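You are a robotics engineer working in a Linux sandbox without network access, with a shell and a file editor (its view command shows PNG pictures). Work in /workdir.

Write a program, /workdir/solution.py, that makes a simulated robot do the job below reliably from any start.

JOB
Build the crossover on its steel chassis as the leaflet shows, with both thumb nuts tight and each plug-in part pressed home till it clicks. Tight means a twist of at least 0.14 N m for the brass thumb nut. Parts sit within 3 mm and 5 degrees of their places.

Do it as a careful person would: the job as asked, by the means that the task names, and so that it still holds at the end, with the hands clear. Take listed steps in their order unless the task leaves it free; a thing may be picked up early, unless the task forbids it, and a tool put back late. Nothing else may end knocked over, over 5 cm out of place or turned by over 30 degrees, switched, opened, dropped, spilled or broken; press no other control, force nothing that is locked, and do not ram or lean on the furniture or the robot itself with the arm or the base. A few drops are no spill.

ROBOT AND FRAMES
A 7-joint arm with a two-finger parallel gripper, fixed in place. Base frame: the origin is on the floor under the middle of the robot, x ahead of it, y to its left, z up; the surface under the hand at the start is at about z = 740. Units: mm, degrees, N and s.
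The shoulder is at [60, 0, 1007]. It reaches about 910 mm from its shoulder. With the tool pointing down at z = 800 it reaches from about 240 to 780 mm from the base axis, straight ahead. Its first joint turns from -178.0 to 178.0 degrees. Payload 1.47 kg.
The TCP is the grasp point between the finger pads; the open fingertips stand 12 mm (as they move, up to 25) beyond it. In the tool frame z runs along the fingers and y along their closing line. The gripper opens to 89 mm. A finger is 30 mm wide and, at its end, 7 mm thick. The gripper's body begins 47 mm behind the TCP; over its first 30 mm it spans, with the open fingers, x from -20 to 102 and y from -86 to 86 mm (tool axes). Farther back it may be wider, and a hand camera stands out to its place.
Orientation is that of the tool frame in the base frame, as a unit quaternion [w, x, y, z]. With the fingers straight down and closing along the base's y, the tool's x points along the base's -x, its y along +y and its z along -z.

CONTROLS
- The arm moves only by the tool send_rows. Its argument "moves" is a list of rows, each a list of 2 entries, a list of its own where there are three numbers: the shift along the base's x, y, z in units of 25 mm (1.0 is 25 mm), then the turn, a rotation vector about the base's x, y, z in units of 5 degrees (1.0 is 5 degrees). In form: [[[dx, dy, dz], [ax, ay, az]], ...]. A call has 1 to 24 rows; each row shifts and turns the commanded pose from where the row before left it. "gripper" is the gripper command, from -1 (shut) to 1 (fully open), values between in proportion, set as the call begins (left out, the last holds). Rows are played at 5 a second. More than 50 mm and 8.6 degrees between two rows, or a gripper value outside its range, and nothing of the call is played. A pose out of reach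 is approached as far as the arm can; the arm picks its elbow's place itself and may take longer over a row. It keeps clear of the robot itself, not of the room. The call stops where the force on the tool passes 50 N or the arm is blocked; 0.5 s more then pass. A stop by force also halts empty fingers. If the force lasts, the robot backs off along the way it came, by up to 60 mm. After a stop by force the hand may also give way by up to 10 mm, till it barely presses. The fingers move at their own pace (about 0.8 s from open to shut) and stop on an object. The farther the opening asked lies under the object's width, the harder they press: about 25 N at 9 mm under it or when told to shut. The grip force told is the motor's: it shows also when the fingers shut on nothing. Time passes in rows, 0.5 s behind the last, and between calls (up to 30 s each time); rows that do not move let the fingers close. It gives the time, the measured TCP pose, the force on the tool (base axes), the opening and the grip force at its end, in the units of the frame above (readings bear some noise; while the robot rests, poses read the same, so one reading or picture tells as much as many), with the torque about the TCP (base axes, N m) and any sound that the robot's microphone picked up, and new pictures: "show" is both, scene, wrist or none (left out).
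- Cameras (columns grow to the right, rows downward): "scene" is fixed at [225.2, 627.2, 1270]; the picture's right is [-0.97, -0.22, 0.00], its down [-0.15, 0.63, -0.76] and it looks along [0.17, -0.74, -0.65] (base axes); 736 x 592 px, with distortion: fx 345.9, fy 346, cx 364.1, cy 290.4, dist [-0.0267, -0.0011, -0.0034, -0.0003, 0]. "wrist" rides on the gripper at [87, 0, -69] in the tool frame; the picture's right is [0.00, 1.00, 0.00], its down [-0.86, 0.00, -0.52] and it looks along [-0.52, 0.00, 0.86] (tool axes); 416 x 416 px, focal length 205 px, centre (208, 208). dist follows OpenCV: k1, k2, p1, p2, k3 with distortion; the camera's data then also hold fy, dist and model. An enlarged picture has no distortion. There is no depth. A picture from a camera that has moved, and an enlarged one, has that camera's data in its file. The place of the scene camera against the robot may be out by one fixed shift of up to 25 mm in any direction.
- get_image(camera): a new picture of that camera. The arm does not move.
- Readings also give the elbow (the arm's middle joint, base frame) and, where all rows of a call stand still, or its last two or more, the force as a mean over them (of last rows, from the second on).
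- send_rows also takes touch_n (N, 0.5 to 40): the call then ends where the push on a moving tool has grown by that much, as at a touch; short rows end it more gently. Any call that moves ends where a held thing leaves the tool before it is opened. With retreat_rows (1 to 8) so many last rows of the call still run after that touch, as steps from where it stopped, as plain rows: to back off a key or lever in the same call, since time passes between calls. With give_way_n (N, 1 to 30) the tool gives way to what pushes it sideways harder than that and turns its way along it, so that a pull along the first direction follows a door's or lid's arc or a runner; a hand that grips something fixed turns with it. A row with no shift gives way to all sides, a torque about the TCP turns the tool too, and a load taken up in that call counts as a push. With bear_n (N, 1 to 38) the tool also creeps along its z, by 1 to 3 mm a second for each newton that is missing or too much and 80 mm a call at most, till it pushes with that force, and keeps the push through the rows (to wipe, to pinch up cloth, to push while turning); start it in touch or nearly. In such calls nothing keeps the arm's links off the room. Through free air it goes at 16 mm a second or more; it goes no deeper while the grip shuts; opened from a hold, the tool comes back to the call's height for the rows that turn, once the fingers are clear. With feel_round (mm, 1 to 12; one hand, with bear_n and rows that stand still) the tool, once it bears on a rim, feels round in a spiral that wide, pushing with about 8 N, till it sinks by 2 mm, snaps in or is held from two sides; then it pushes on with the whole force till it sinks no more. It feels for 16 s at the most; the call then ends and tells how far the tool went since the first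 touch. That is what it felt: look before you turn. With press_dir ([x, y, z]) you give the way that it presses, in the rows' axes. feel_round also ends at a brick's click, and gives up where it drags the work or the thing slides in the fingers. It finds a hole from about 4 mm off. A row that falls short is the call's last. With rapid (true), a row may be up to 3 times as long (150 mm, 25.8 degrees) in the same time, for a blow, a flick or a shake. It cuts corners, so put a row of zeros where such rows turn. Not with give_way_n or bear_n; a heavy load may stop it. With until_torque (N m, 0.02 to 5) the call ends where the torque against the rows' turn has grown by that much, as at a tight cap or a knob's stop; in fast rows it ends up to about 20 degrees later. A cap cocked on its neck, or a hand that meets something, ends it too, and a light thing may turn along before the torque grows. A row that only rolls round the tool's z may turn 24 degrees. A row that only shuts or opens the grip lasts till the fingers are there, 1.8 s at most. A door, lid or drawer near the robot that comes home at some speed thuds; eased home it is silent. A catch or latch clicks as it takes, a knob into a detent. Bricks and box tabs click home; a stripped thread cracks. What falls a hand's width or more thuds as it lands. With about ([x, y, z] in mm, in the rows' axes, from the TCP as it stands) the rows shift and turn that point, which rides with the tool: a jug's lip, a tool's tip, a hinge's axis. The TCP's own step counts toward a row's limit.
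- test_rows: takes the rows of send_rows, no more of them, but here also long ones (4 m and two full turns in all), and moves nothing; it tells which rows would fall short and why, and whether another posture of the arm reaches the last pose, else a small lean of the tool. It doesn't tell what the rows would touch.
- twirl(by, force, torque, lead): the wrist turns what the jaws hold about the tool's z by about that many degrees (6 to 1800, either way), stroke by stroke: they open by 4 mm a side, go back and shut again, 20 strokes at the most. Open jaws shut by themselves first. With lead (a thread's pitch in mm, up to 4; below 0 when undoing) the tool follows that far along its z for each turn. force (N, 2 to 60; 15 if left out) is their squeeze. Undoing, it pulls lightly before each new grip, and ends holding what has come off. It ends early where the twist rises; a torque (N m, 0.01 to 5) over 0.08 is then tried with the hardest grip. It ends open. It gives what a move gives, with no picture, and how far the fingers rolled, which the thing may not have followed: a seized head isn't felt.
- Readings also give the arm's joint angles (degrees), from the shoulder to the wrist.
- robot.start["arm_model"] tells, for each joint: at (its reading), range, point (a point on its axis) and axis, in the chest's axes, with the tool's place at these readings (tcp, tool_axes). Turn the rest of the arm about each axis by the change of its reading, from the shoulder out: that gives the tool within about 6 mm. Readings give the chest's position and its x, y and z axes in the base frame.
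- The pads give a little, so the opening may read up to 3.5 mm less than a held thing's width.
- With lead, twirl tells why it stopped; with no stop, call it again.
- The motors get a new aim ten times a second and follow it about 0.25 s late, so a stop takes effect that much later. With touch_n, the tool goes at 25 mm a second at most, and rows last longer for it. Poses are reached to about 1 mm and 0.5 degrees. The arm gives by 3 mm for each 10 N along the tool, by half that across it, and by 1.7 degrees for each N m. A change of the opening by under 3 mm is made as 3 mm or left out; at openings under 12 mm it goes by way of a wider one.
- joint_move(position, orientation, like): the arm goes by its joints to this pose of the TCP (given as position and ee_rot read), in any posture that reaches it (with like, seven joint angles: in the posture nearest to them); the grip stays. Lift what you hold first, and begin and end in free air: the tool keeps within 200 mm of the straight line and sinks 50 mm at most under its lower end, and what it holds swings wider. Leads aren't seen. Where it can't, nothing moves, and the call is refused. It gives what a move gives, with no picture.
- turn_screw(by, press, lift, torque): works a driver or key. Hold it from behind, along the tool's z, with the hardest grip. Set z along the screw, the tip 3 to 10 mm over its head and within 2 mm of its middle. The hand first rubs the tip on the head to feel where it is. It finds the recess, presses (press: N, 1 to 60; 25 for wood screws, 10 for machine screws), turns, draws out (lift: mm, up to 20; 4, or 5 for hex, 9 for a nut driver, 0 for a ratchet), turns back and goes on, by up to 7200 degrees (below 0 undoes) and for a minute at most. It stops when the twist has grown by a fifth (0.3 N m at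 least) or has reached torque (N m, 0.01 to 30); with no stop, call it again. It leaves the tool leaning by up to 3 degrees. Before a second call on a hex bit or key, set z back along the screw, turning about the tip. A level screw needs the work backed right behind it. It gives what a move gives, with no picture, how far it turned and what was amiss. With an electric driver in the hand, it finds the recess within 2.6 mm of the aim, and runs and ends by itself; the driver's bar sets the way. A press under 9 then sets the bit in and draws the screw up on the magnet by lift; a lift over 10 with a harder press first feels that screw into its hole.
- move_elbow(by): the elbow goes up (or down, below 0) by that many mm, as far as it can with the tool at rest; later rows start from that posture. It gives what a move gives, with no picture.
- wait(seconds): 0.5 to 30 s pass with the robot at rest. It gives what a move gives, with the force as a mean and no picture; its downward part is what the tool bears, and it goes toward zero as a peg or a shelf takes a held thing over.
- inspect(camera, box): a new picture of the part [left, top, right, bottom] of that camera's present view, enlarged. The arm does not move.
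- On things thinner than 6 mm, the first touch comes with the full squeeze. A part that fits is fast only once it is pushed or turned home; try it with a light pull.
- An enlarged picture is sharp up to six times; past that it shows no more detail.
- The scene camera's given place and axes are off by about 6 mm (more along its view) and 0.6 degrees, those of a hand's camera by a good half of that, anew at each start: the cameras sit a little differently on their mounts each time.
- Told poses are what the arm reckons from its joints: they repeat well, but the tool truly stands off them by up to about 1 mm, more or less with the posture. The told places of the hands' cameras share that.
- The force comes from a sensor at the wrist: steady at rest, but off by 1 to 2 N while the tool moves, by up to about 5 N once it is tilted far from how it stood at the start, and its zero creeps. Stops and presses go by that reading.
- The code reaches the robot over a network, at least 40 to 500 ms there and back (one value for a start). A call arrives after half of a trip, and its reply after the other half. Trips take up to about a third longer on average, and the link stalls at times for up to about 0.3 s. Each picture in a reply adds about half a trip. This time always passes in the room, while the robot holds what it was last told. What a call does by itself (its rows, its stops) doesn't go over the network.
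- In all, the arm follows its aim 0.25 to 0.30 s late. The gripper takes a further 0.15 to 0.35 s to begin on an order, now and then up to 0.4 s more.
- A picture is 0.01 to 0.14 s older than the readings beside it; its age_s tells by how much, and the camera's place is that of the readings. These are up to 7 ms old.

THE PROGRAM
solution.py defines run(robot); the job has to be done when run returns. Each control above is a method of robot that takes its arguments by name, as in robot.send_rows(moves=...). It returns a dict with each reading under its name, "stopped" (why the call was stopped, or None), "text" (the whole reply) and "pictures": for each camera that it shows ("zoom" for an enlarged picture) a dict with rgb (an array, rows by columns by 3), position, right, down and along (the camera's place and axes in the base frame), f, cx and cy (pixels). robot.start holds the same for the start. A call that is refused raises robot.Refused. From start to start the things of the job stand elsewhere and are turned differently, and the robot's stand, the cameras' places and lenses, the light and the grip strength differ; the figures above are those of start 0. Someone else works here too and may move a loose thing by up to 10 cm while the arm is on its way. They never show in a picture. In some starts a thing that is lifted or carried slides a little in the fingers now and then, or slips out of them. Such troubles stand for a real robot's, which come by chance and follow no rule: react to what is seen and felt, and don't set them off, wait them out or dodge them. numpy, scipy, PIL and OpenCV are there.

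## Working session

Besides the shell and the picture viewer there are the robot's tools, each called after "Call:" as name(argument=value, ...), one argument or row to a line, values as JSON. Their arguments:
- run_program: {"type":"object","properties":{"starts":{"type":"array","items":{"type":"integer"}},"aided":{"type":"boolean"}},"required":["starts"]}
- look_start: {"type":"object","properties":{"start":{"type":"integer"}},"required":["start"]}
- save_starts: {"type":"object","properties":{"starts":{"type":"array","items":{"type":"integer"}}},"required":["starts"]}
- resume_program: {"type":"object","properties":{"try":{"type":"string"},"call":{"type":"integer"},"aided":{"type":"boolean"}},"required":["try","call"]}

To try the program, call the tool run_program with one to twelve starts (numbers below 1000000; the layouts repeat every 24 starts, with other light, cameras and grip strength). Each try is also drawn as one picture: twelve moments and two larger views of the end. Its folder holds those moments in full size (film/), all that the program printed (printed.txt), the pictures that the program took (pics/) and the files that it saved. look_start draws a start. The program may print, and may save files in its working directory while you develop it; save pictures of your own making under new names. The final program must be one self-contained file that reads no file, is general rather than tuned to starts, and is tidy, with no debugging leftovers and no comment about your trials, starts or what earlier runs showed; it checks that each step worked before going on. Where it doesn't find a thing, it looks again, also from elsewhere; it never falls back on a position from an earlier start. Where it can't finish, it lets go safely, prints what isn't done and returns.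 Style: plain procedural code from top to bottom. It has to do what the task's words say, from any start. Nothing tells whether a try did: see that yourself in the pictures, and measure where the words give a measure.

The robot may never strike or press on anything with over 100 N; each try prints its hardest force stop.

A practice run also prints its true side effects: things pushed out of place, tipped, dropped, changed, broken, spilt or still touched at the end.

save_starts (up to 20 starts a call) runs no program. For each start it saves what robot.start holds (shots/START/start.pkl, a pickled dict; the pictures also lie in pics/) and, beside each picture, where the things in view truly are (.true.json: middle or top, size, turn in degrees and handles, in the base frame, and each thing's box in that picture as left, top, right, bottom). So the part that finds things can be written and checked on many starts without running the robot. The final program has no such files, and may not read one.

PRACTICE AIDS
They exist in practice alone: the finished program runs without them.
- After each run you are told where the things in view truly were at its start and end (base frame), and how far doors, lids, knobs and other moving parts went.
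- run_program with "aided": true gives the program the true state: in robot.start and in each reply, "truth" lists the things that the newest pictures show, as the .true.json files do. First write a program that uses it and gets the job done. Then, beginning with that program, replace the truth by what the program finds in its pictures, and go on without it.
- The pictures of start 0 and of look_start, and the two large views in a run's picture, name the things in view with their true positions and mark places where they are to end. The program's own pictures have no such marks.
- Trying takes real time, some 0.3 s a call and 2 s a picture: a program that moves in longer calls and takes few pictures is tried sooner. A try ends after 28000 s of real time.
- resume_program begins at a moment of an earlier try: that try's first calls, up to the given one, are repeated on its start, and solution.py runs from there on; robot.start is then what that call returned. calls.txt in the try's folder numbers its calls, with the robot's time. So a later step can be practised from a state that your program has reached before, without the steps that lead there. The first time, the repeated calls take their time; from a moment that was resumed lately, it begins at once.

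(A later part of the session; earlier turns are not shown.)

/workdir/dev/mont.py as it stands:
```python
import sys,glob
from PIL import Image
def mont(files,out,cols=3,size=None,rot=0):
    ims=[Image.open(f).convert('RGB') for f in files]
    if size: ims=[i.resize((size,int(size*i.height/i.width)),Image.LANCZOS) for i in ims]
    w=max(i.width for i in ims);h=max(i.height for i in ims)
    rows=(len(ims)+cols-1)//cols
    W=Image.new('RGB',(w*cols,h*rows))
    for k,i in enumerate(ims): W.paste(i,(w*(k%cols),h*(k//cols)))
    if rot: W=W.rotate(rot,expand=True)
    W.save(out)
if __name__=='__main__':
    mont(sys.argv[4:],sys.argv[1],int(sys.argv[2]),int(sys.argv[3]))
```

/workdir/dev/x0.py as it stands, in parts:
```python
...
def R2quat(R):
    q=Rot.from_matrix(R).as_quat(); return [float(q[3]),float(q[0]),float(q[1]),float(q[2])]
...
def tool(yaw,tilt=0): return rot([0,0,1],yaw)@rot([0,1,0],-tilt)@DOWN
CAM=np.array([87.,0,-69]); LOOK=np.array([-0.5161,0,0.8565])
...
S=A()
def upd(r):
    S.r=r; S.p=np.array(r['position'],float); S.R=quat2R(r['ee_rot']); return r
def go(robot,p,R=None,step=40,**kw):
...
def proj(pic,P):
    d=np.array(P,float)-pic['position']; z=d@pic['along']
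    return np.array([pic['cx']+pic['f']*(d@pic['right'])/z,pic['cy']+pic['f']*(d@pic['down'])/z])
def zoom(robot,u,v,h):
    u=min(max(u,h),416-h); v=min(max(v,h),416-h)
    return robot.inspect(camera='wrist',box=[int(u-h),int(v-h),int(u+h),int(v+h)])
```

View /workdir/pics/a.png

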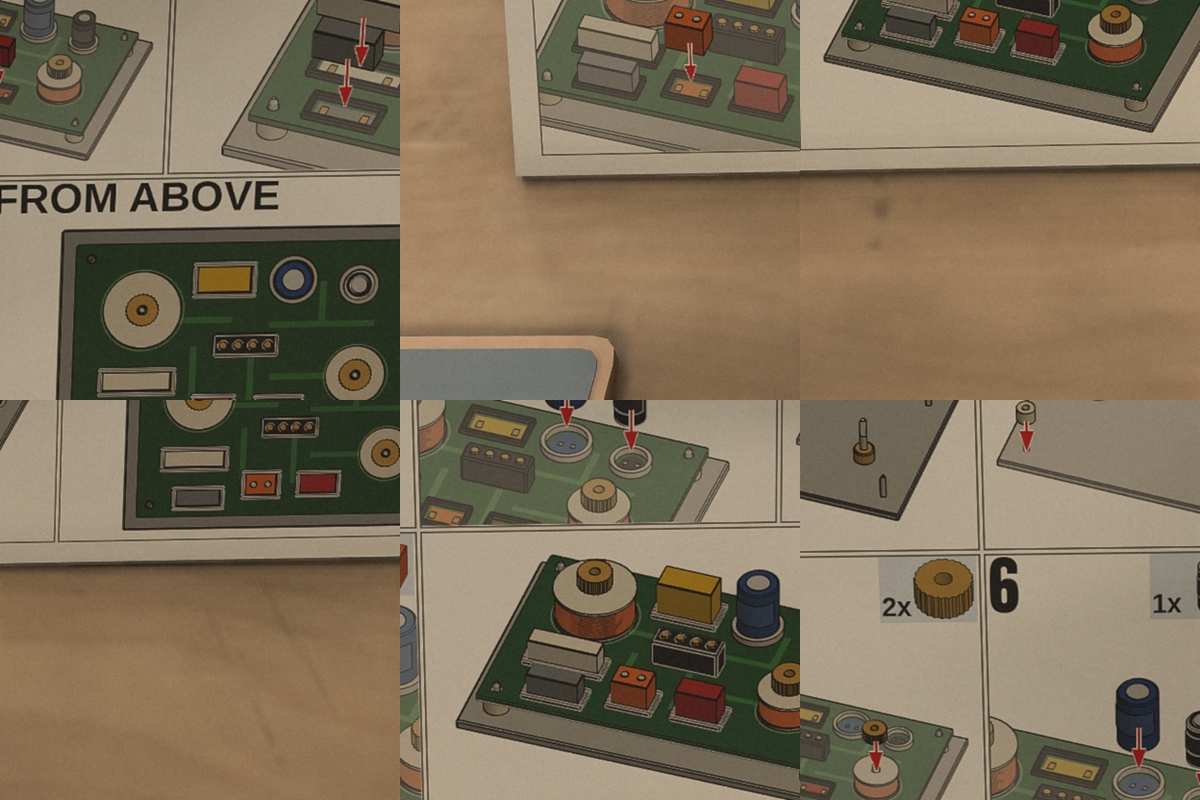

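View /workdir/pics/b.png

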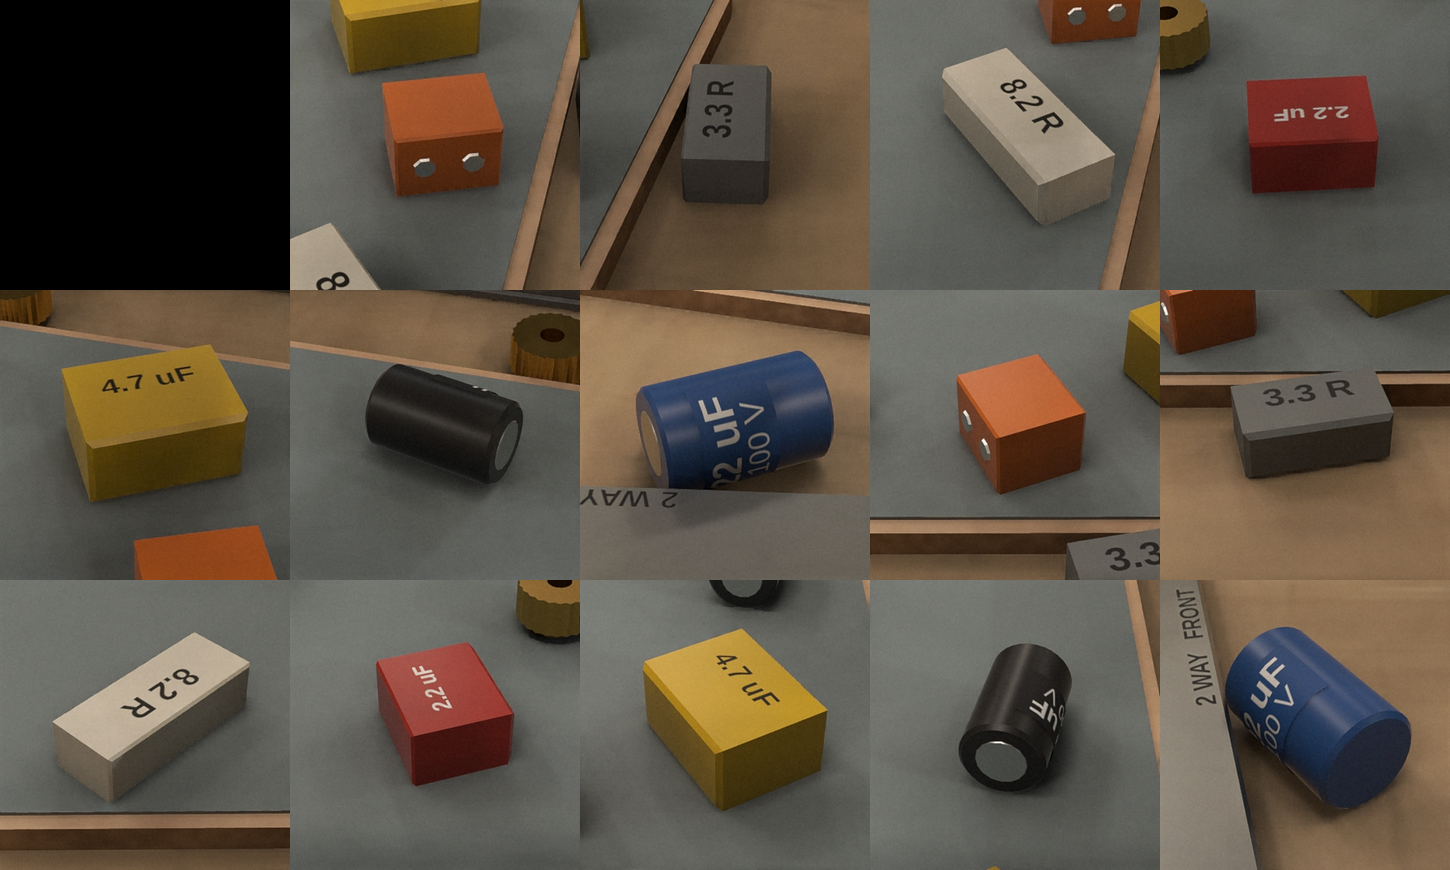

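```bash
cd /workdir; cat >> dev/x0.py <<'EOF'
def init(robot):
    m=robot.start['arm_model']; S.m=m
    S.at=np.array(m['at']); S.pt=np.array(m['point'])+np.array(robot.start['chest position']); S.ax=np.array(m['axis']); S.ax/=np.linalg.norm(S.ax,axis=1)[:,None]
    S.tcp=np.array(m['tcp'])+np.array(robot.start['chest position']); S.R0=Rot.from_matrix(np.array(m['tool_axes']).T).as_matrix(); S.rng=np.array(m['range'])
    upd(robot.start)
def fk(q):
    Rs=Rot.from_rotvec(S.ax*np.radians(q-S.at)[:,None]).as_matrix()
    R=np.eye(3); t=np.zeros(3); P=[];X=[]
    for i in range(7):
        P.append(R@S.pt[i]+t); X.append(R@S.ax[i])
        t=t+R@(S.pt[i]-Rs[i]@S.pt[i]); R=R@Rs[i]
    return R@S.tcp+t,R@S.R0,np.array(P),np.array(X)
def ik(p,R,q0):
    q=np.array(q0,float)
    for it in range(100):
        t,Q,P,X=fk(q)
        e=np.r_[p-t,300*Rot.from_matrix(R@Q.T).as_rotvec()]
        J=np.vstack([np.cross(X,t-P).T,300*X.T])
        Ji=J.T@np.linalg.inv(J@J.T+100*np.eye(6))
        dq=np.degrees(Ji@e)+(np.eye(7)-Ji@J)@(np.array([0,0,-1,0,0,0,0])*q)*(0.5 if it<70 else 0)
        q=np.clip(q+dq*min(1,15/max(np.abs(dq).max(),1e-9)),S.rng[:,0]+4,S.rng[:,1]-4)
    return q,np.linalg.norm(e)
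def jgo(robot,p,R):
    p=np.array(p,float)
    az=np.degrees(np.arctan2(p[1],p[0]-60))
    c=[ik(p,R,[az,20,0,80,0,60,j]) for j in (-100,0,100)]
    q,e=min(c,key=lambda a:round(a[1])*1000+abs(a[0][6]))
    r=upd(robot.joint_move(position=list(map(float,p)),orientation=R2quat(R),like=list(map(float,q))))
    print('jgo',np.round(q),round(e,1),r['joint angles'],r['position'],r['time'])
    return r
def hold(robot,g,n=1,**kw): return upd(robot.send_rows(moves=[[[0,0,0],[0,0,0]]]*n,gripper=g,**kw))
def rel(robot,d,step=40,**kw): return go(robot,S.p+np.array(d),None,step,**kw)
def szoom(robot,P,h):
    pic=robot.start['pictures']['scene']; u,v=proj(pic,P)
    u=min(max(u,h*1.243),736-h*1.243); v=min(max(v,h),592-h)
    return robot.inspect(camera='scene',box=[int(u-h*1.243),int(v-h),int(u+h*1.243),int(v+h)])
EOF
cat > dev/t1.py <<'EOF'
def run(robot):
    init(robot)
    r=jgo(robot,[400,250,950],tool(180)); print(r['text'])
    szoom(robot,S.p+[0,0,70],110)
    r=go(robot,[400,250,950],tool(90)); print(r['joint angles'])
    szoom(robot,S.p+[0,0,70],110)
    r=go(robot,[400,-50,800],tool(180)); print(r['joint angles'])
    for g in (1,0.5,0,-0.5,-0.75,-1):
        r=hold(robot,g,show='wrist'); w=r['grip_width']
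        go(robot,[400,-50,775],tool(180))
        r=rel(robot,[0,0,-30],step=2,touch_n=3)
        r2=upd(robot.wait(seconds=0.5))
        print('g',g,w,r['grasp_force'],r['position'],r['contact_force'],r2['position'],r2['contact_force'],r['joint angles'])
    for g in (0,):
      hold(robot,g)
      for tilt in (15,30,45,60,-15):
        go(robot,[480,-50,790],tool(180,-tilt))
        go(robot,[480,-50,773],tool(180,-tilt))
        r=rel(robot,[0,0,-30],step=2,touch_n=3)
        r2=upd(robot.wait(seconds=0.5))
        print('tilt',tilt,np.round(S.R[:,2],3),r2['position'],r2['contact_force'],r['joint angles'])
        if tilt==60: szoom(robot,S.p+[-100,0,70],110)
        rel(robot,[0,0,30])
    print(r['text'])
EOF
cat dev/x0.py dev/t1.py > solution.py
```

```text
(no output)
```

Call:
run_program(
  starts=[8],
)

```text
start 8: the program ran to its end; ended at 80 s after 56 calls; force stops 0; side effects: none; picture: runs/005_start8/film.png
truly, at the start (base frame, mm): crossover chassis middle [737.0, 174.0, 770.0], turned -87.0 degrees; nylon spacer middle [541.0, 483.0, 746.0], turned 146.0 degrees; nylon spacer middle [582.0, 354.0, 746.0], turned 163.0 degrees; nylon spacer middle [612.0, 269.0, 746.0], turned -90.0 degrees; circuit board middle [668.0, 512.0, 772.0], turned -165.0 degrees; large copper coil middle [709.0, -22.0, 760.0], turned 12.0 degrees; small copper coil middle [762.0, -127.0, 757.0], turned -143.0 degrees; brass thumb nut middle [849.0, -215.0, 751.0], turned -94.0 degrees; brass thumb nut middle [550.0, -241.0, 746.0], turned -115.0 degrees; can capacitor middle [776.0, 27.0, 757.0], turned 52.0 degrees; can capacitor middle [656.0, -130.0, 758.0], turned 7.0 degrees; film capacitor middle [658.0, -90.0, 757.0], turned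 153.0 degrees; film capacitor middle [596.0, -146.0, 755.0], turned -92.0 degrees; ceramic resistor middle [717.0, -202.0, 754.0], turned -74.0 degrees; ceramic resistor middle [574.0, -46.0, 746.0], turned -73.0 degrees; terminal plug middle [612.0, -193.0, 756.0], turned 83.0 degrees
truly, at the end (base frame, mm): crossover chassis middle [737.0, 174.0, 770.0], turned -87.0 degrees; nylon spacer middle [541.0, 483.0, 746.0], turned 146.0 degrees; nylon spacer middle [582.0, 354.0, 746.0], turned 163.0 degrees; nylon spacer middle [612.0, 269.0, 746.0], turned -90.0 degrees; circuit board middle [668.0, 512.0, 772.0], turned -165.0 degrees; large copper coil middle [709.0, -22.0, 760.0], turned 12.0 degrees; small copper coil middle [762.0, -127.0, 757.0], turned -143.0 degrees; brass thumb nut middle [849.0, -215.0, 751.0], turned -94.0 degrees; brass thumb nut middle [550.0, -241.0, 746.0], turned -115.0 degrees; can capacitor middle [776.0, 27.0, 757.0], turned 52.0 degrees; can capacitor middle [656.0, -130.0, 758.0], turned 7.0 degrees; film capacitor middle [658.0, -90.0, 757.0], turned 153.0 degrees; film capacitor middle [596.0, -146.0, 755.0], turned -92.0 degrees; ceramic resistor middle [717.0, -202.0, 754.0], turned -74.0 degrees; ceramic resistor middle [574.0, -46.0, 746.0], turned -73.0 degrees; terminal plug middle [612.0, -193.0, 756.0], turned 83.0 degrees
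opped in row 7: the force on the tool changed by as much as was asked; the commanded pose now lies on the row's line, as far along as the tool got
g -0.75 10.8 0.1 [400.7, -49.4, 764.6] [0.1, -0.1, 0.4] [400.6, -49.5, 764.7] [0.0, -0.1, 0.3] [20.5, 2.6, -28.2, 155.2, 3.6, 22.3, -11.5]
STOP stopped in row 8: the force on the tool changed by as much as was asked; the commanded pose now lies on the row's line, as far along as the tool got
g -1 0.0 22.4 [400.3, -50.4, 763.8] [-0.3, 0.0, 0.9] [400.4, -50.4, 763.8] [0.1, 0.0, 0.2] [20.3, 3.0, -28.1, 154.6, 4.1, 23.1, -11.4]
STOP stopped in row 6: the force on the tool changed by as much as was asked; the commanded pose now lies on the row's line, as far along as the tool got
tilt 15 [ 0.26   0.    -0.966] [479.4, -49.5, 766.1] [0.0, 0.0, 0.1] [12.1, 11.2, -13.9, 149.5, 32.5, 5.6, -33.2]
STOP stopped in row 5: the force on the tool changed by as much as was asked; the commanded pose now lies on the row's line, as far along as the tool got
tilt 30 [ 0.506  0.001 -0.863] [479.3, -49.6, 767.3] [0.1, 0.0, 0.4] [-46.9, 19.2, 42.0, 159.5, 18.0, -25.6, -28.5]
STOP stopped in row 6: the force on the tool changed by as much as was asked; the commanded pose now lies on the row's line, as far along as the tool got
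tilt 45 [ 0.707  0.003 -0.707] [480.0, -49.9, 766.7] [0.0, 0.0, 0.0] [-50.8, 36.2, 39.9, 162.7, 5.3, -54.8, -30.5]
STOP stopped in row 7: the force on the tool changed by as much as was asked; the commanded pose now lies on the row's line, as far along as the tool got
tilt 60 [ 0.868  0.003 -0.496] [479.9, -49.0, 764.0] [-0.1, -0.2, 0.3] [-49.8, 56.1, 31.9, 159.2, -10.7, -80.2, -36.6]
STOP stopped in row 5: the force on the tool changed by as much as was asked; the commanded pose now lies on the row's line, as far along as the tool got
tilt -15 [-0.262 -0.002 -0.965] [481.1, -49.9, 766.0] [-0.2, -0.1, 0.6] [-12.0, 21.5, 6.1, 123.7, -5.1, 50.2, -2.2]
time: 77.5
position: [481.1, -50.0, 766.0]
ee_rot: [0.001, 0.991, 0.0, -0.132]
contact_force: [-0.3, -0.1, 0.9]
wrist_torque: [0.03, 0.0, 0.01]
grip_width: 44.3
grasp_force: 0.1
joint angles: [-12.0, 21.5, 6.1, 123.7, -5.1, 50.2, -2.2]
elbow: [214.0, -26.9, 1261.0]
joints allow a turn about the tool's z of: [220.0, -210.0]
chest position: [-0.0, -0.0, 1007.0]
chest axes: [[1.0, 0.0, 0.0], [0.0, 1.0, 0.0], [0.0, 0.0, 1.0]]
stopped in row 5: the force on the tool changed by as much as was asked; the commanded pose now lies on the row's line, as far along as the tool got
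```

```bash
cd /workdir; grep -v STOP runs/005_start8/printed.txt | head -22 | cut -c1-220;  python3 -c "
import sys; sys.path.insert(0,'dev')
from mont import *
f=sorted(glob.glob('runs/005_start8/pics/*zoom.png')); w=sorted(glob.glob('runs/005_start8/pics/*wrist.png'))
mont(f+[w[1],w[3],w[5]],'pics/a.png',3,480)"
```

```text
jgo [ 36.  -8.   0. 128.   0.  59.  36.] 0.0 [33.3, -7.8, 2.9, 128.4, 0.6, 59.5, 35.8] [399.7, 250.4, 949.8] 3.0
time: 3.0
position: [399.7, 250.4, 949.8]
ee_rot: [-0.001, 1.0, 0.0, -0.002]
contact_force: [0.1, -0.1, -0.1]
wrist_torque: [0.02, 0.02, 0.0]
grip_width: 88.7
grasp_force: 0.0
joint angles: [33.3, -7.8, 2.9, 128.4, 0.6, 59.5, 35.8]
elbow: [69.1, 9.0, 1303.9]
chest position: [-0.0, -0.0, 1007.0]
chest axes: [[1.0, 0.0001, 0.0], [-0.0001, 1.0, 0.0], [0.0, 0.0, 1.0]]
[26.4, -7.9, 9.7, 128.3, 1.3, 59.7, 125.3]
[20.0, -5.5, -29.4, 154.2, -5.2, 30.9, -5.0]
g 1 88.7 0.0 [400.2, -49.1, 751.9] [0.2, -0.1, 0.2] [400.0, -49.2, 751.9] [0.2, -0.1, 0.3] [20.6, 5.8, -27.3, 154.8, 7.7, 20.3, -13.8]
g 0.5 62.9 0.0 [401.3, -50.2, 759.0] [0.1, -0.3, 0.5] [401.2, -50.1, 759.0] [0.1, -0.2, 0.3] [20.8, 4.3, -28.1, 154.7, 5.4, 21.8, -12.1]
g 0 39.7 0.5 [399.2, -49.8, 763.1] [0.2, -0.2, 0.7] [399.1, -49.8, 763.1] [0.2, -0.3, 0.3] [20.8, 2.8, -28.4, 155.2, 2.6, 22.4, -9.9]
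g -0.5 22.3 0.0 [399.3, -50.7, 764.7] [0.3, -0.1, 0.6] [399.1, -50.8, 764.7] [0.2, -0.2, 0.3] [20.6, 2.5, -28.5, 155.1, 2.7, 22.7, -10.3]
g -0.75 10.8 0.1 [400.7, -49.4, 764.6] [0.1, -0.1, 0.4] [400.6, -49.5, 764.7] [0.0, -0.1, 0.3] [20.5, 2.6, -28.2, 155.2, 3.6, 22.3, -11.5]
g -1 0.0 22.4 [400.3, -50.4, 763.8] [-0.3, 0.0, 0.9] [400.4, -50.4, 763.8] [0.1, 0.0, 0.2] [20.3, 3.0, -28.1, 154.6, 4.1, 23.1, -11.4]
tilt 15 [ 0.26   0.    -0.966] [479.4, -49.5, 766.1] [0.0, 0.0, 0.1] [12.1, 11.2, -13.9, 149.5, 32.5, 5.6, -33.2]
tilt 30 [ 0.506  0.001 -0.863] [479.3, -49.6, 767.3] [0.1, 0.0, 0.4] [-46.9, 19.2, 42.0, 159.5, 18.0, -25.6, -28.5]
```

View /workdir/pics/a.png

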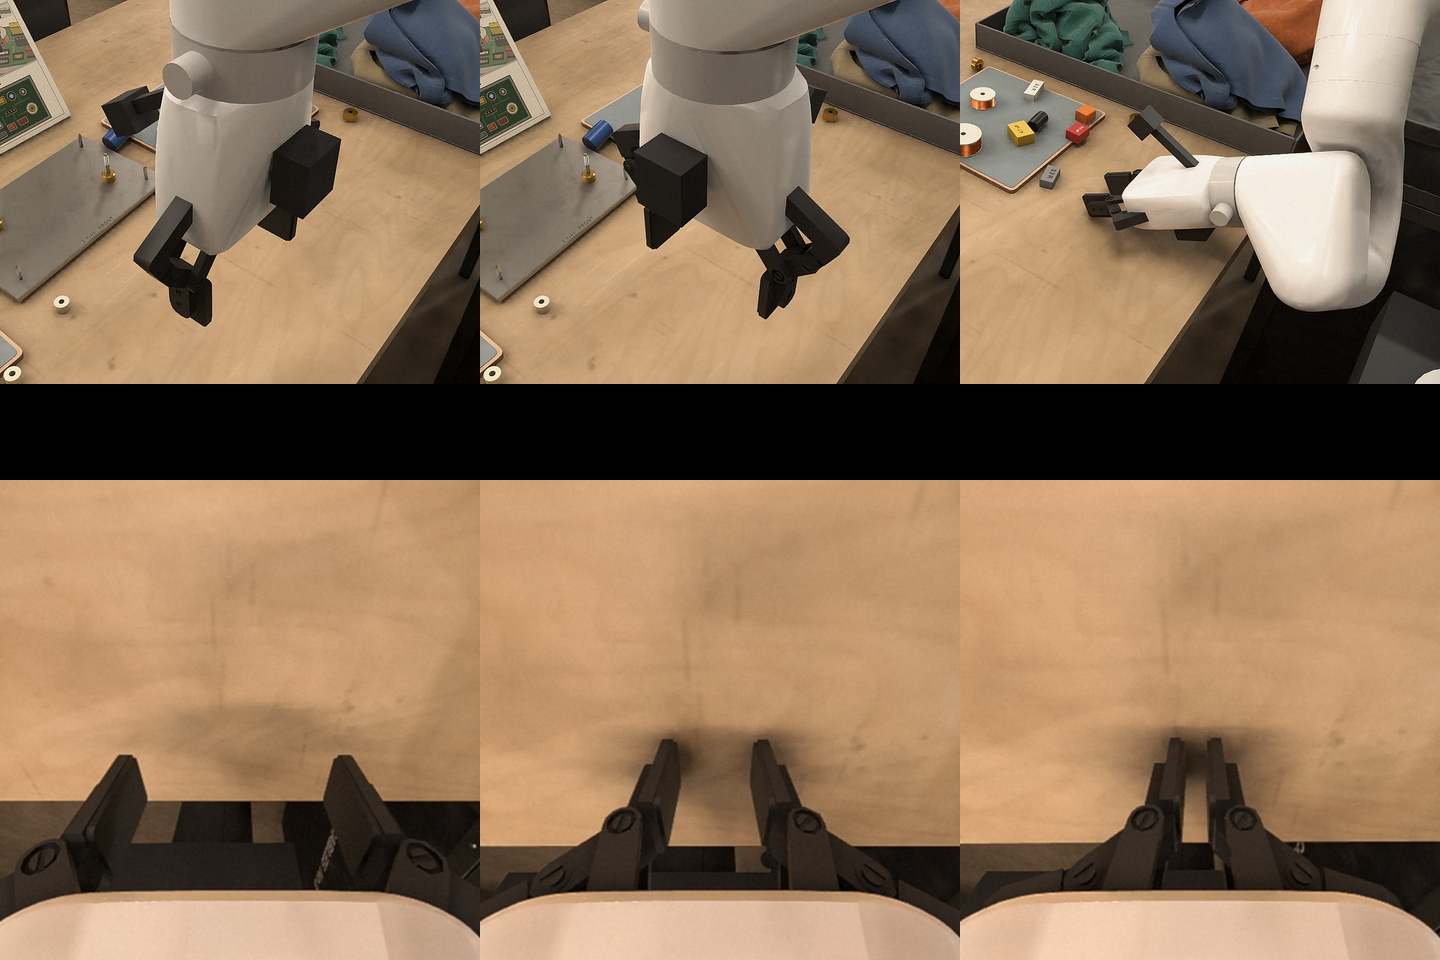

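```bash
cd /workdir; python3 - <<'EOF'
import pickle
for s in range(20):
    st=pickle.load(open(f'shots/{s}/start.pkl','rb'))
    w=st['pictures']['wrist']; print(s,w['f'],w['cx'],w['cy'],list(w.keys())[7:],st['joint angles'], end=' | ')
EOF
cat >> dev/x0.py <<'EOF'
LOG=[]
def keep(r,tag):
    for k,p in r['pictures'].items():
        LOG.append(dict(tag=tag,cam=k,pic=p,position=r['position'],ee_rot=r['ee_rot'],q=r['joint angles'],w=r['grip_width'],truth=r.get('truth')))
def dump(): pickle.dump(LOG,open('log.pkl','wb'))
def pcam(): return dict(position=S.p+S.R@CAM,along=S.R@LOOK,right=S.R[:,1],down=np.cross(S.R@LOOK,S.R[:,1]),f=205.1,cx=208,cy=208)
EOF
cat > dev/t1.py <<'EOF'
def run(robot):
    init(robot)
    T=robot.start['truth']
    for y in (-190,130,450):
        r=jgo(robot,[600,y,1010],tool(180,-10))
        r=hold(robot,1,2,show='wrist'); keep(r,'survey')
        for u,v in ((138,70),(278,70),(138,190),(278,190)):
            keep(zoom(robot,u,v,70),'tile')
    for name,d in (('crossover chassis',260),('circuit board',260)):
        c=np.array([t for t in T if t['name']==name][0]['centre']); c[2]=750
        az=np.degrees(np.arctan2(c[1],c[0]-60))
        for yaw in (-150,-75,0,75,150):
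            R=tool(180+az+yaw,0)
            ray=R@np.array([-0.3,0,0.954]); p=c-ray*d-R@CAM
            ex=np.hypot(p[0]-60,p[1])-680
            if ex>0: p[:2]-=ex*np.array([np.cos(np.radians(az)),np.sin(np.radians(az))])
            try: jgo(robot,p,R)
            except robot.Refused as e: print(e); continue
            hold(robot,1,2)
            u,v=proj(pcam(),c); keep(zoom(robot,u,v,115),name)
    dump()
EOF
cat dev/x0.py dev/t1.py > solution.py
```

```text
0 205.1 208.0 208.0 ['age_s', 'rgb'] [76.7, -51.6, -45.1, 120.9, -34.2, 99.0, -141.2] | 1 205.1 208.0 208.0 ['age_s', 'rgb'] [40.1, 1.7, 1.8, 104.8, 0.0, 73.5, -137.9] | 2 205.1 208.0 208.0 ['age_s', 'rgb'] [28.4, 0.7, 2.6, 96.4, 0.0, 82.9, -148.9] | 3 205.1 208.0 208.0 ['age_s', 'rgb'] [-44.0, -14.4, 15.5, 117.4, 3.9, 76.5, 150.1] | 4 205.1 208.0 208.0 ['age_s', 'rgb'] [70.3, -33.5, -41.9, 128.1, -22.1, 79.0, -142.1] | 5 205.1 208.0 208.0 ['age_s', 'rgb'] [-49.9, -23.0, 0.3, 130.8, 0.1, 72.3, 130.3] | 6 205.1 208.0 208.0 ['age_s', 'rgb'] [78.7, -43.0, -64.0, 121.8, -38.2, 82.4, -151.6] | 7 205.1 208.0 208.0 ['age_s', 'rgb'] [77.6, -48.9, -53.2, 125.4, -37.4, 89.4, -143.2] | 8 205.1 208.0 208.0 ['age_s', 'rgb'] [-46.5, -18.4, 1.1, 116.1, 0.4, 82.4, 134.4] | 9 205.1 208.0 208.0 ['age_s', 'rgb'] [47.5, -5.7, 0.9, 117.7, 0.2, 67.9, -131.5] | 10 205.1 208.0 208.0 ['age_s', 'rgb'] [-19.2, 1.7, -13.1, 111.8, 0.5, 66.4, 147.6] | 11 205.1 208.0 208.0 ['age_s', 'rgb'] [-102.3, -42.5, 60.0, 114.2, 35.8, 90.3, 129.8] | 12 205.1 208.0 208.0 ['age_s', 'rgb'] [-96.0, -43.9, 58.7, 110.8, 36.5, 94.7, 137.3] | 13 205.1 208.0 208.0 ['age_s', 'rgb'] [-37.3, -20.0, 5.0, 121.5, 1.7, 78.5, 147.1] | 14 205.1 208.0 208.0 ['age_s', 'rgb'] [-98.8, -43.7, 59.9, 114.2, 36.8, 91.2, 133.2] | 15 205.1 208.0 208.0 ['age_s', 'rgb'] [68.6, -35.4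, -33.5, 124.4, -18.7, 86.4, -138.5] | 16 205.1 208.0 208.0 ['age_s', 'rgb'] [-33.1, -28.2, 6.4, 124.0, 3.0, 84.1, 152.2] | 17 205.1 208.0 208.0 ['age_s', 'rgb'] [42.3, -12.6, -3.2, 115.9, -0.7, 76.8, -140.6] | 18 205.1 208.0 208.0 ['age_s', 'rgb'] [-99.2, -43.8, 60.4, 115.4, 36.9, 90.0, 132.6] | 19 205.1 208.0 208.0 ['age_s', 'rgb'] [71.1, -51.2, -41.0, 125.7, -31.0, 96.3, -141.2] | 
```

Call:
run_program(
  starts=[0,4,6,8,12,19],
  aided=true,
)

```text
start 0: the program crashed; ended at 5 s after 3 calls; force stops 0; side effects: none; picture: runs/006_start0/film.png
truly, at the start (base frame, mm): crossover chassis middle [600.0, 127.0, 770.0], turned 11.0 degrees; nylon spacer middle [696.0, 490.0, 754.0], turned -6.0 degrees; nylon spacer middle [528.0, 266.0, 746.0], turned -168.0 degrees; circuit board middle [523.0, 415.0, 765.0], turned 16.0 degrees; large copper coil middle [766.0, -64.0, 760.0], turned 43.0 degrees; small copper coil middle [798.0, -175.0, 754.0], turned -166.0 degrees; brass thumb nut middle [724.0, -177.0, 754.0], turned 160.0 degrees; brass thumb nut middle [651.0, -292.0, 746.0], turned -123.0 degrees; can capacitor middle [584.0, 23.0, 753.0], turned -54.0 degrees; can capacitor middle [669.0, -243.0, 758.0], turned 76.0 degrees; film capacitor middle [594.0, -236.0, 757.0], turned 30.0 degrees; film capacitor middle [677.0, -146.0, 755.0], turned -161.0 degrees; ceramic resistor middle [574.0, -128.0, 754.0], turned -45.0 degrees; ceramic resistor middle [531.0, -216.0, 746.0], turned 102.0 degrees; terminal plug middle [571.0, -188.0, 756.0], turned -156.0 degrees
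truly, at the end (base frame, mm): crossover chassis middle [600.0, 127.0, 770.0], turned 11.0 degrees; nylon spacer middle [696.0, 490.0, 754.0], turned -6.0 degrees; nylon spacer middle [528.0, 266.0, 746.0], turned -168.0 degrees; circuit board middle [523.0, 415.0, 765.0], turned 16.0 degrees; large copper coil middle [766.0, -64.0, 760.0], turned 43.0 degrees; small copper coil middle [798.0, -175.0, 754.0], turned -166.0 degrees; brass thumb nut middle [724.0, -177.0, 754.0], turned 160.0 degrees; brass thumb nut middle [651.0, -292.0, 746.0], turned -123.0 degrees; can capacitor middle [584.0, 23.0, 753.0], turned -54.0 degrees; can capacitor middle [669.0, -243.0, 758.0], turned 76.0 degrees; film capacitor middle [594.0, -236.0, 757.0], turned 30.0 degrees; film capacitor middle [677.0, -146.0, 755.0], turned -161.0 degrees; ceramic resistor middle [574.0, -128.0, 754.0], turned -45.0 degrees; ceramic resistor middle [531.0, -216.0, 746.0], turned 102.0 degrees; terminal plug middle [571.0, -188.0, 756.0], turned -156.0 degrees; component board middle [665.0, -160.0, 744.0], turned -90.0 degrees
jgo [-21.  11.   0.  99.   4.  61. -22.] 0.0 [-19.5, 11.4, -1.3, 98.3, 4.3, 61.0, -22.3] [600.2, -190.5, 1010.3] 3.3
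Traceback (most recent call last):
  File "solution.py", line 81, in run
    keep(zoom(robot,u,v,70),'tile')
    ~~~~^^^^^^^^^^^^^^^^^^^^^^^^^^^
  File "solution.py", line 71, in keep
    LOG.append(dict(tag=tag,cam=k,pic=p,position=r['position'],ee_rot=r['ee_rot'],q=r['joint angles'],w=r['grip_width'],truth=r.get('truth')))
                                                 ~^^^^^^^^^^^^
KeyError: 'position'

start 4: the program crashed; ended at 5 s after 3 calls; force stops 0; side effects: none; picture: runs/006_start4/film.png
truly, at the start (base frame, mm): crossover chassis middle [637.0, 168.0, 770.0], turned 98.0 degrees; nylon spacer middle [513.0, 455.0, 746.0], turned -131.0 degrees; nylon spacer middle [530.0, 388.0, 746.0], turned 134.0 degrees; nylon spacer middle [564.0, 432.0, 754.0], turned 19.0 degrees; circuit board middle [627.0, 493.0, 772.0], turned -23.0 degrees; large copper coil middle [754.0, -14.0, 760.0], turned 110.0 degrees; small copper coil middle [797.0, -98.0, 754.0], turned -75.0 degrees; brass thumb nut middle [783.0, -239.0, 749.0], turned -35.0 degrees; brass thumb nut middle [651.0, -245.0, 746.0], turned 66.0 degrees; can capacitor middle [802.0, -162.0, 757.0], turned -29.0 degrees; can capacitor middle [560.0, -196.0, 758.0], turned 53.0 degrees; film capacitor middle [630.0, -124.0, 757.0], turned -70.0 degrees; film capacitor middle [603.0, -195.0, 755.0], turned 58.0 degrees; ceramic resistor middle [566.0, -54.0, 754.0], turned 138.0 degrees; ceramic resistor middle [678.0, -129.0, 754.0], turned 78.0 degrees; terminal plug middle [549.0, -117.0, 756.0], turned -129.0 degrees
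truly, at the end (base frame, mm): crossover chassis middle [637.0, 168.0, 770.0], turned 98.0 degrees; nylon spacer middle [564.0, 432.0, 754.0], turned 19.0 degrees; circuit board middle [627.0, 493.0, 772.0], turned -23.0 degrees; large copper coil middle [754.0, -14.0, 760.0], turned 110.0 degrees; small copper coil middle [797.0, -98.0, 754.0], turned -75.0 degrees; brass thumb nut middle [783.0, -239.0, 749.0], turned -35.0 degrees; brass thumb nut middle [651.0, -245.0, 746.0], turned 66.0 degrees; can capacitor middle [802.0, -162.0, 757.0], turned -29.0 degrees; can capacitor middle [560.0, -196.0, 758.0], turned 53.0 degrees; film capacitor middle [630.0, -124.0, 757.0], turned -70.0 degrees; film capacitor middle [603.0, -195.0, 755.0], turned 58.0 degrees; ceramic resistor middle [566.0, -54.0, 754.0], turned 138.0 degrees; ceramic resistor middle [678.0, -129.0, 754.0], turned 78.0 degrees; terminal plug middle [549.0, -117.0, 756.0], turned -129.0 degrees; component board middle [665.0, -110.0, 744.0], turned -90.0 degrees; blue shorts middle [453.0, -393.0, 830.0], its own corners (two of the hem, then the upper outer ends) [[473.0, -349.0, 807.0], [324.0, -366.0, 765.0], [343.0, -462.0, 773.0], [486.0, -469.0, 764.0]], the middle of its top edge [385.0, -405.0, 780.0], 18% lying open
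jgo [-21.  11.   0.  99.   4.  61. -22.] 0.0 [-20.3, 11.1, -0.5, 98.9, 4.2, 60.5, -22.5] [600.1, -190.2, 1010.0] 3.2
Traceback (most recent call last):
  File "solution.py", line 81, in run
    keep(zoom(robot,u,v,70),'tile')
    ~~~~^^^^^^^^^^^^^^^^^^^^^^^^^^^
  File "solution.py", line 71, in keep
    LOG.append(dict(tag=tag,cam=k,pic=p,position=r['position'],ee_rot=r['ee_rot'],q=r['joint angles'],w=r['grip_width'],truth=r.get('truth')))
                                                 ~^^^^^^^^^^^^
KeyError: 'position'

start 6: the program crashed; ended at 6 s after 3 calls; force stops 0; side effects: none; picture: runs/006_start6/film.png
truly, at the start (base frame, mm): crossover chassis middle [681.0, 219.0, 770.0], turned -92.0 degrees; nylon spacer middle [564.0, 327.0, 746.0], turned 53.0 degrees; circuit board middle [513.0, 496.0, 768.0], turned -130.0 degrees; large copper coil middle [740.0, 15.0, 760.0], turned -90.0 degrees; small copper coil middle [716.0, -52.0, 757.0], turned -31.0 degrees; brass thumb nut middle [775.0, -151.0, 754.0], turned -58.0 degrees; brass thumb nut middle [708.0, -114.0, 754.0], turned 65.0 degrees; can capacitor middle [670.0, 20.0, 768.0], turned -90.0 degrees; can capacitor middle [629.0, 4.0, 758.0], turned -13.0 degrees; film capacitor middle [641.0, -56.0, 757.0], turned -103.0 degrees; film capacitor middle [560.0, -4.0, 755.0], turned 130.0 degrees; ceramic resistor middle [595.0, -137.0, 754.0], turned 86.0 degrees; ceramic resistor middle [529.0, -78.0, 749.0], turned 88.0 degrees; terminal plug middle [530.0, -133.0, 748.0], turned -150.0 degrees; component board middle [665.0, -60.0, 744.0], turned -90.0 degrees; blue shorts middle [453.0, -343.0, 830.0], its own corners (two of the hem, then the upper outer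 ends) [[473.0, -299.0, 807.0], [324.0, -316.0, 765.0], [343.0, -412.0, 773.0], [486.0, -419.0, 764.0]], the middle of its top edge [385.0, -355.0, 780.0], 18% lying open
truly, at the end (base frame, mm): crossover chassis middle [681.0, 219.0, 770.0], turned -92.0 degrees; nylon spacer middle [564.0, 327.0, 746.0], turned 53.0 degrees; circuit board middle [513.0, 496.0, 768.0], turned -130.0 degrees; large copper coil middle [740.0, 15.0, 760.0], turned -90.0 degrees; small copper coil middle [716.0, -52.0, 757.0], turned -31.0 degrees; brass thumb nut middle [775.0, -151.0, 754.0], turned -58.0 degrees; brass thumb nut middle [708.0, -114.0, 754.0], turned 65.0 degrees; can capacitor middle [670.0, 20.0, 768.0], turned -90.0 degrees; can capacitor middle [629.0, 4.0, 758.0], turned -13.0 degrees; film capacitor middle [641.0, -56.0, 757.0], turned -103.0 degrees; film capacitor middle [560.0, -4.0, 755.0], turned 130.0 degrees; ceramic resistor middle [595.0, -137.0, 754.0], turned 86.0 degrees; ceramic resistor middle [529.0, -78.0, 749.0], turned 88.0 degrees; terminal plug middle [530.0, -133.0, 748.0], turned -150.0 degrees; blue shorts middle [453.0, -343.0, 830.0], its own corners (two of the hem, then the upper outer ends) [[473.0, -299.0, 807.0], [324.0, -316.0, 765.0], [343.0, -412.0, 773.0], [486.0, -419.0, 764.0]], the middle of its top edge [385.0, -355.0, 780.0], 18% lying open; teal t-shirt middle [731.0, -331.0, 788.0], its own corners (two of the hem, then the upper outer ends) [[722.0, -238.0, 747.0], [750.0, -342.0, 746.0], [602.0, -251.0, 756.0], [790.0, -262.0, 745.0]], the middle of its top edge [698.0, -442.0, 749.0], 12% lying open
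jgo [-21.  11.   0.  99.   4.  61. -22.] 0.0 [-19.8, 11.3, -1.0, 98.6, 4.2, 60.8, -22.5] [599.9, -190.8, 1009.2] 3.5
Traceback (most recent call last):
  File "solution.py", line 81, in run
    keep(zoom(robot,u,v,70),'tile')
    ~~~~^^^^^^^^^^^^^^^^^^^^^^^^^^^
  File "solution.py", line 71, in keep
    LOG.append(dict(tag=tag,cam=k,pic=p,position=r['position'],ee_rot=r['ee_rot'],q=r['joint angles'],w=r['grip_width'],truth=r.get('truth')))
                                                 ~^^^^^^^^^^^^
KeyError: 'position'

start 8: the program crashed; ended at 5 s after 3 calls; force stops 0; side effects: none; picture: runs/006_start8/film.png
truly, at the start (base frame, mm): crossover chassis middle [737.0, 174.0, 770.0], turned -87.0 degrees; nylon spacer middle [541.0, 483.0, 746.0], turned 146.0 degrees; nylon spacer middle [582.0, 354.0, 746.0], turned 163.0 degrees; nylon spacer middle [612.0, 269.0, 746.0], turned -90.0 degrees; circuit board middle [668.0, 512.0, 772.0], turned -165.0 degrees; large copper coil middle [709.0, -22.0, 760.0], turned 12.0 degrees; small copper coil middle [762.0, -127.0, 757.0], turned -143.0 degrees; brass thumb nut middle [849.0, -215.0, 751.0], turned -94.0 degrees; brass thumb nut middle [550.0, -241.0, 746.0], turned -115.0 degrees; can capacitor middle [776.0, 27.0, 757.0], turned 52.0 degrees; can capacitor middle [656.0, -130.0, 758.0], turned 7.0 degrees; film capacitor middle [658.0, -90.0, 757.0], turned 153.0 degrees; film capacitor middle [596.0, -146.0, 755.0], turned -92.0 degrees; ceramic resistor middle [717.0, -202.0, 754.0], turned -74.0 degrees; ceramic resistor middle [574.0, -46.0, 746.0], turned -73.0 degrees; terminal plug middle [612.0, -193.0, 756.0], turned 83.0 degrees
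truly, at the end (base frame, mm): crossover chassis middle [737.0, 174.0, 770.0], turned -87.0 degrees; nylon spacer middle [541.0, 483.0, 746.0], turned 146.0 degrees; nylon spacer middle [582.0, 354.0, 746.0], turned 163.0 degrees; nylon spacer middle [612.0, 269.0, 746.0], turned -90.0 degrees; circuit board middle [668.0, 512.0, 772.0], turned -165.0 degrees; large copper coil middle [709.0, -22.0, 760.0], turned 12.0 degrees; small copper coil middle [762.0, -127.0, 757.0], turned -143.0 degrees; brass thumb nut middle [849.0, -215.0, 751.0], turned -94.0 degrees; brass thumb nut middle [550.0, -241.0, 746.0], turned -115.0 degrees; can capacitor middle [776.0, 27.0, 757.0], turned 52.0 degrees; can capacitor middle [656.0, -130.0, 758.0], turned 7.0 degrees; film capacitor middle [658.0, -90.0, 757.0], turned 153.0 degrees; film capacitor middle [596.0, -146.0, 755.0], turned -92.0 degrees; ceramic resistor middle [717.0, -202.0, 754.0], turned -74.0 degrees; ceramic resistor middle [574.0, -46.0, 746.0], turned -73.0 degrees; terminal plug middle [612.0, -193.0, 756.0], turned 83.0 degrees
jgo [-21.  11.   0.  99.   4.  61. -22.] 0.0 [-20.3, 11.4, -0.3, 98.5, 3.9, 60.8, -22.3] [600.2, -190.1, 1009.3] 3.9
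Traceback (most recent call last):
  File "solution.py", line 81, in run
    keep(zoom(robot,u,v,70),'tile')
    ~~~~^^^^^^^^^^^^^^^^^^^^^^^^^^^
  File "solution.py", line 71, in keep
    LOG.append(dict(tag=tag,cam=k,pic=p,position=r['position'],ee_rot=r['ee_rot'],q=r['joint angles'],w=r['grip_width'],truth=r.get('truth')))
                                                 ~^^^^^^^^^^^^
KeyError: 'position'

start 12: the program crashed; ended at 6 s after 3 calls; force stops 0; side effects: none; picture: runs/006_start12/film.png
truly, at the start (base frame, mm): crossover chassis middle [641.0, 72.0, 770.0], turned -85.0 degrees; nylon spacer middle [523.0, 397.0, 746.0], turned 69.0 degrees; nylon spacer middle [438.0, 416.0, 746.0], turned -61.0 degrees; nylon spacer middle [547.0, 293.0, 754.0], turned 129.0 degrees; nylon spacer middle [663.0, 246.0, 754.0], turned -123.0 degrees; circuit board middle [652.0, 373.0, 772.0], turned -15.0 degrees; large copper coil middle [756.0, -126.0, 760.0], turned -80.0 degrees; small copper coil middle [768.0, -243.0, 757.0], turned -48.0 degrees; brass thumb nut middle [774.0, -338.0, 750.0], turned 163.0 degrees; brass thumb nut middle [638.0, -328.0, 754.0], turned 129.0 degrees; can capacitor middle [680.0, -105.0, 761.0], turned -58.0 degrees; can capacitor middle [676.0, -170.0, 758.0], turned -3.0 degrees; film capacitor middle [524.0, -211.0, 753.0], turned -163.0 degrees; film capacitor middle [624.0, -260.0, 755.0], turned -60.0 degrees; ceramic resistor middle [590.0, -140.0, 757.0], turned -90.0 degrees; ceramic resistor middle [550.0, -139.0, 754.0], turned 87.0 degrees
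truly, at the end (base frame, mm): crossover chassis middle [641.0, 72.0, 770.0], turned -85.0 degrees; nylon spacer middle [523.0, 397.0, 746.0], turned 69.0 degrees; nylon spacer middle [438.0, 416.0, 746.0], turned -61.0 degrees; nylon spacer middle [547.0, 293.0, 754.0], turned 129.0 degrees; nylon spacer middle [663.0, 246.0, 754.0], turned -123.0 degrees; circuit board middle [652.0, 373.0, 772.0], turned -15.0 degrees; large copper coil middle [756.0, -126.0, 760.0], turned -80.0 degrees; small copper coil middle [768.0, -243.0, 757.0], turned -48.0 degrees; brass thumb nut middle [774.0, -338.0, 750.0], turned 163.0 degrees; brass thumb nut middle [638.0, -328.0, 754.0], turned 129.0 degrees; can capacitor middle [680.0, -105.0, 761.0], turned -58.0 degrees; can capacitor middle [676.0, -170.0, 758.0], turned -3.0 degrees; film capacitor middle [524.0, -211.0, 753.0], turned -163.0 degrees; film capacitor middle [624.0, -260.0, 755.0], turned -60.0 degrees; ceramic resistor middle [590.0, -140.0, 757.0], turned -90.0 degrees; ceramic resistor middle [550.0, -139.0, 754.0], turned 87.0 degrees
jgo [-21.  11.   0.  99.   4.  61. -22.] 0.0 [-20.3, 11.2, -0.3, 98.8, 4.1, 60.6, -22.5] [600.2, -189.9, 1009.9] 4.0
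Traceback (most recent call last):
  File "solution.py", line 81, in run
    keep(zoom(robot,u,v,70),'tile')
    ~~~~^^^^^^^^^^^^^^^^^^^^^^^^^^^
  File "solution.py", line 71, in keep
    LOG.append(dict(tag=tag,cam=k,pic=p,position=r['position'],ee_rot=r['ee_rot'],q=r['joint angles'],w=r['grip_width'],truth=r.get('truth')))
                                                 ~^^^^^^^^^^^^
KeyError: 'position'

start 19: the program crashed; ended at 6 s after 3 calls; force stops 0; side effects: none; picture: runs/006_start19/film.png
truly, at the start (base frame, mm): crossover chassis middle [762.0, 160.0, 770.0], turned 97.0 degrees; nylon spacer middle [530.0, 549.0, 746.0], turned 106.0 degrees; nylon spacer middle [517.0, 419.0, 746.0], turned -71.0 degrees; nylon spacer middle [694.0, 321.0, 749.0], turned -105.0 degrees; nylon spacer middle [592.0, 319.0, 746.0], turned -157.0 degrees; circuit board middle [656.0, 466.0, 769.0], turned 92.0 degrees; large copper coil middle [774.0, -45.0, 760.0], turned -96.0 degrees; small copper coil middle [841.0, -132.0, 756.0], turned 68.0 degrees; brass thumb nut middle [843.0, -220.0, 750.0], turned 52.0 degrees; brass thumb nut middle [688.0, -226.0, 754.0], turned 122.0 degrees; can capacitor middle [720.0, -30.0, 768.0], turned -90.0 degrees; can capacitor middle [517.0, -113.0, 750.0], turned 175.0 degrees; film capacitor middle [577.0, -172.0, 749.0], turned 87.0 degrees; film capacitor middle [697.0, -184.0, 755.0], turned -175.0 degrees; ceramic resistor middle [648.0, -59.0, 754.0], turned 51.0 degrees; ceramic resistor middle [706.0, -146.0, 754.0], turned 157.0 degrees
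truly, at the end (base frame, mm): crossover chassis middle [762.0, 160.0, 770.0], turned 97.0 degrees; nylon spacer middle [530.0, 549.0, 746.0], turned 106.0 degrees; nylon spacer middle [517.0, 419.0, 746.0], turned -71.0 degrees; nylon spacer middle [694.0, 321.0, 749.0], turned -105.0 degrees; nylon spacer middle [592.0, 319.0, 746.0], turned -157.0 degrees; circuit board middle [656.0, 466.0, 769.0], turned 92.0 degrees; large copper coil middle [774.0, -45.0, 760.0], turned -96.0 degrees; small copper coil middle [841.0, -132.0, 756.0], turned 68.0 degrees; brass thumb nut middle [843.0, -220.0, 750.0], turned 52.0 degrees; brass thumb nut middle [688.0, -226.0, 754.0], turned 122.0 degrees; can capacitor middle [720.0, -30.0, 768.0], turned -90.0 degrees; can capacitor middle [517.0, -113.0, 750.0], turned 175.0 degrees; film capacitor middle [577.0, -172.0, 749.0], turned 87.0 degrees; film capacitor middle [697.0, -184.0, 755.0], turned -175.0 degrees; ceramic resistor middle [648.0, -59.0, 754.0], turned 51.0 degrees; ceramic resistor middle [706.0, -146.0, 754.0], turned 157.0 degrees
jgo [-21.  11.   0.  99.   4.  61. -22.] 0.0 [-19.2, 11.4, -1.7, 98.4, 4.5, 61.1, -22.5] [599.9, -190.1, 1009.6] 3.3
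Traceback (most recent call last):
  File "solution.py", line 81, in run
    keep(zoom(robot,u,v,70),'tile')
    ~~~~^^^^^^^^^^^^^^^^^^^^^^^^^^^
  File "solution.py", line 71, in keep
    LOG.append(dict(tag=tag,cam=k,pic=p,position=r['position'],ee_rot=r['ee_rot'],q=r['joint angles'],w=r['grip_width'],truth=r.get('truth')))
                                                 ~^^^^^^^^^^^^
KeyError: 'position'
```

```bash
ls /workdir/runs /workdir/runs/*_start19
```

```text
/workdir/runs:
002_start0
003_start0
004_start0
005_start8
006_start0
006_start12
006_start19
006_start4
006_start6
006_start8

/workdir/runs/006_start19:
calls.txt
film
film.png
pics
printed.txt
solution.py
```

```bash
cd /workdir; python3 - <<'EOF'
s=open('dev/x0.py').read()
s=s.replace("position=r['position'],ee_rot=r['ee_rot'],q=r['joint angles'],w=r['grip_width']","position=S.r['position'],ee_rot=S.r['ee_rot'],q=S.r['joint angles'],w=S.r['grip_width']")
s=s.replace("    print('jgo',np.round(q),round(e,1),r['joint angles'],r['position'],r['time'])\n","")
open('dev/x0.py','w').write(s)
EOF
cat dev/x0.py dev/t1.py > solution.py
```

```text
(no output)
```

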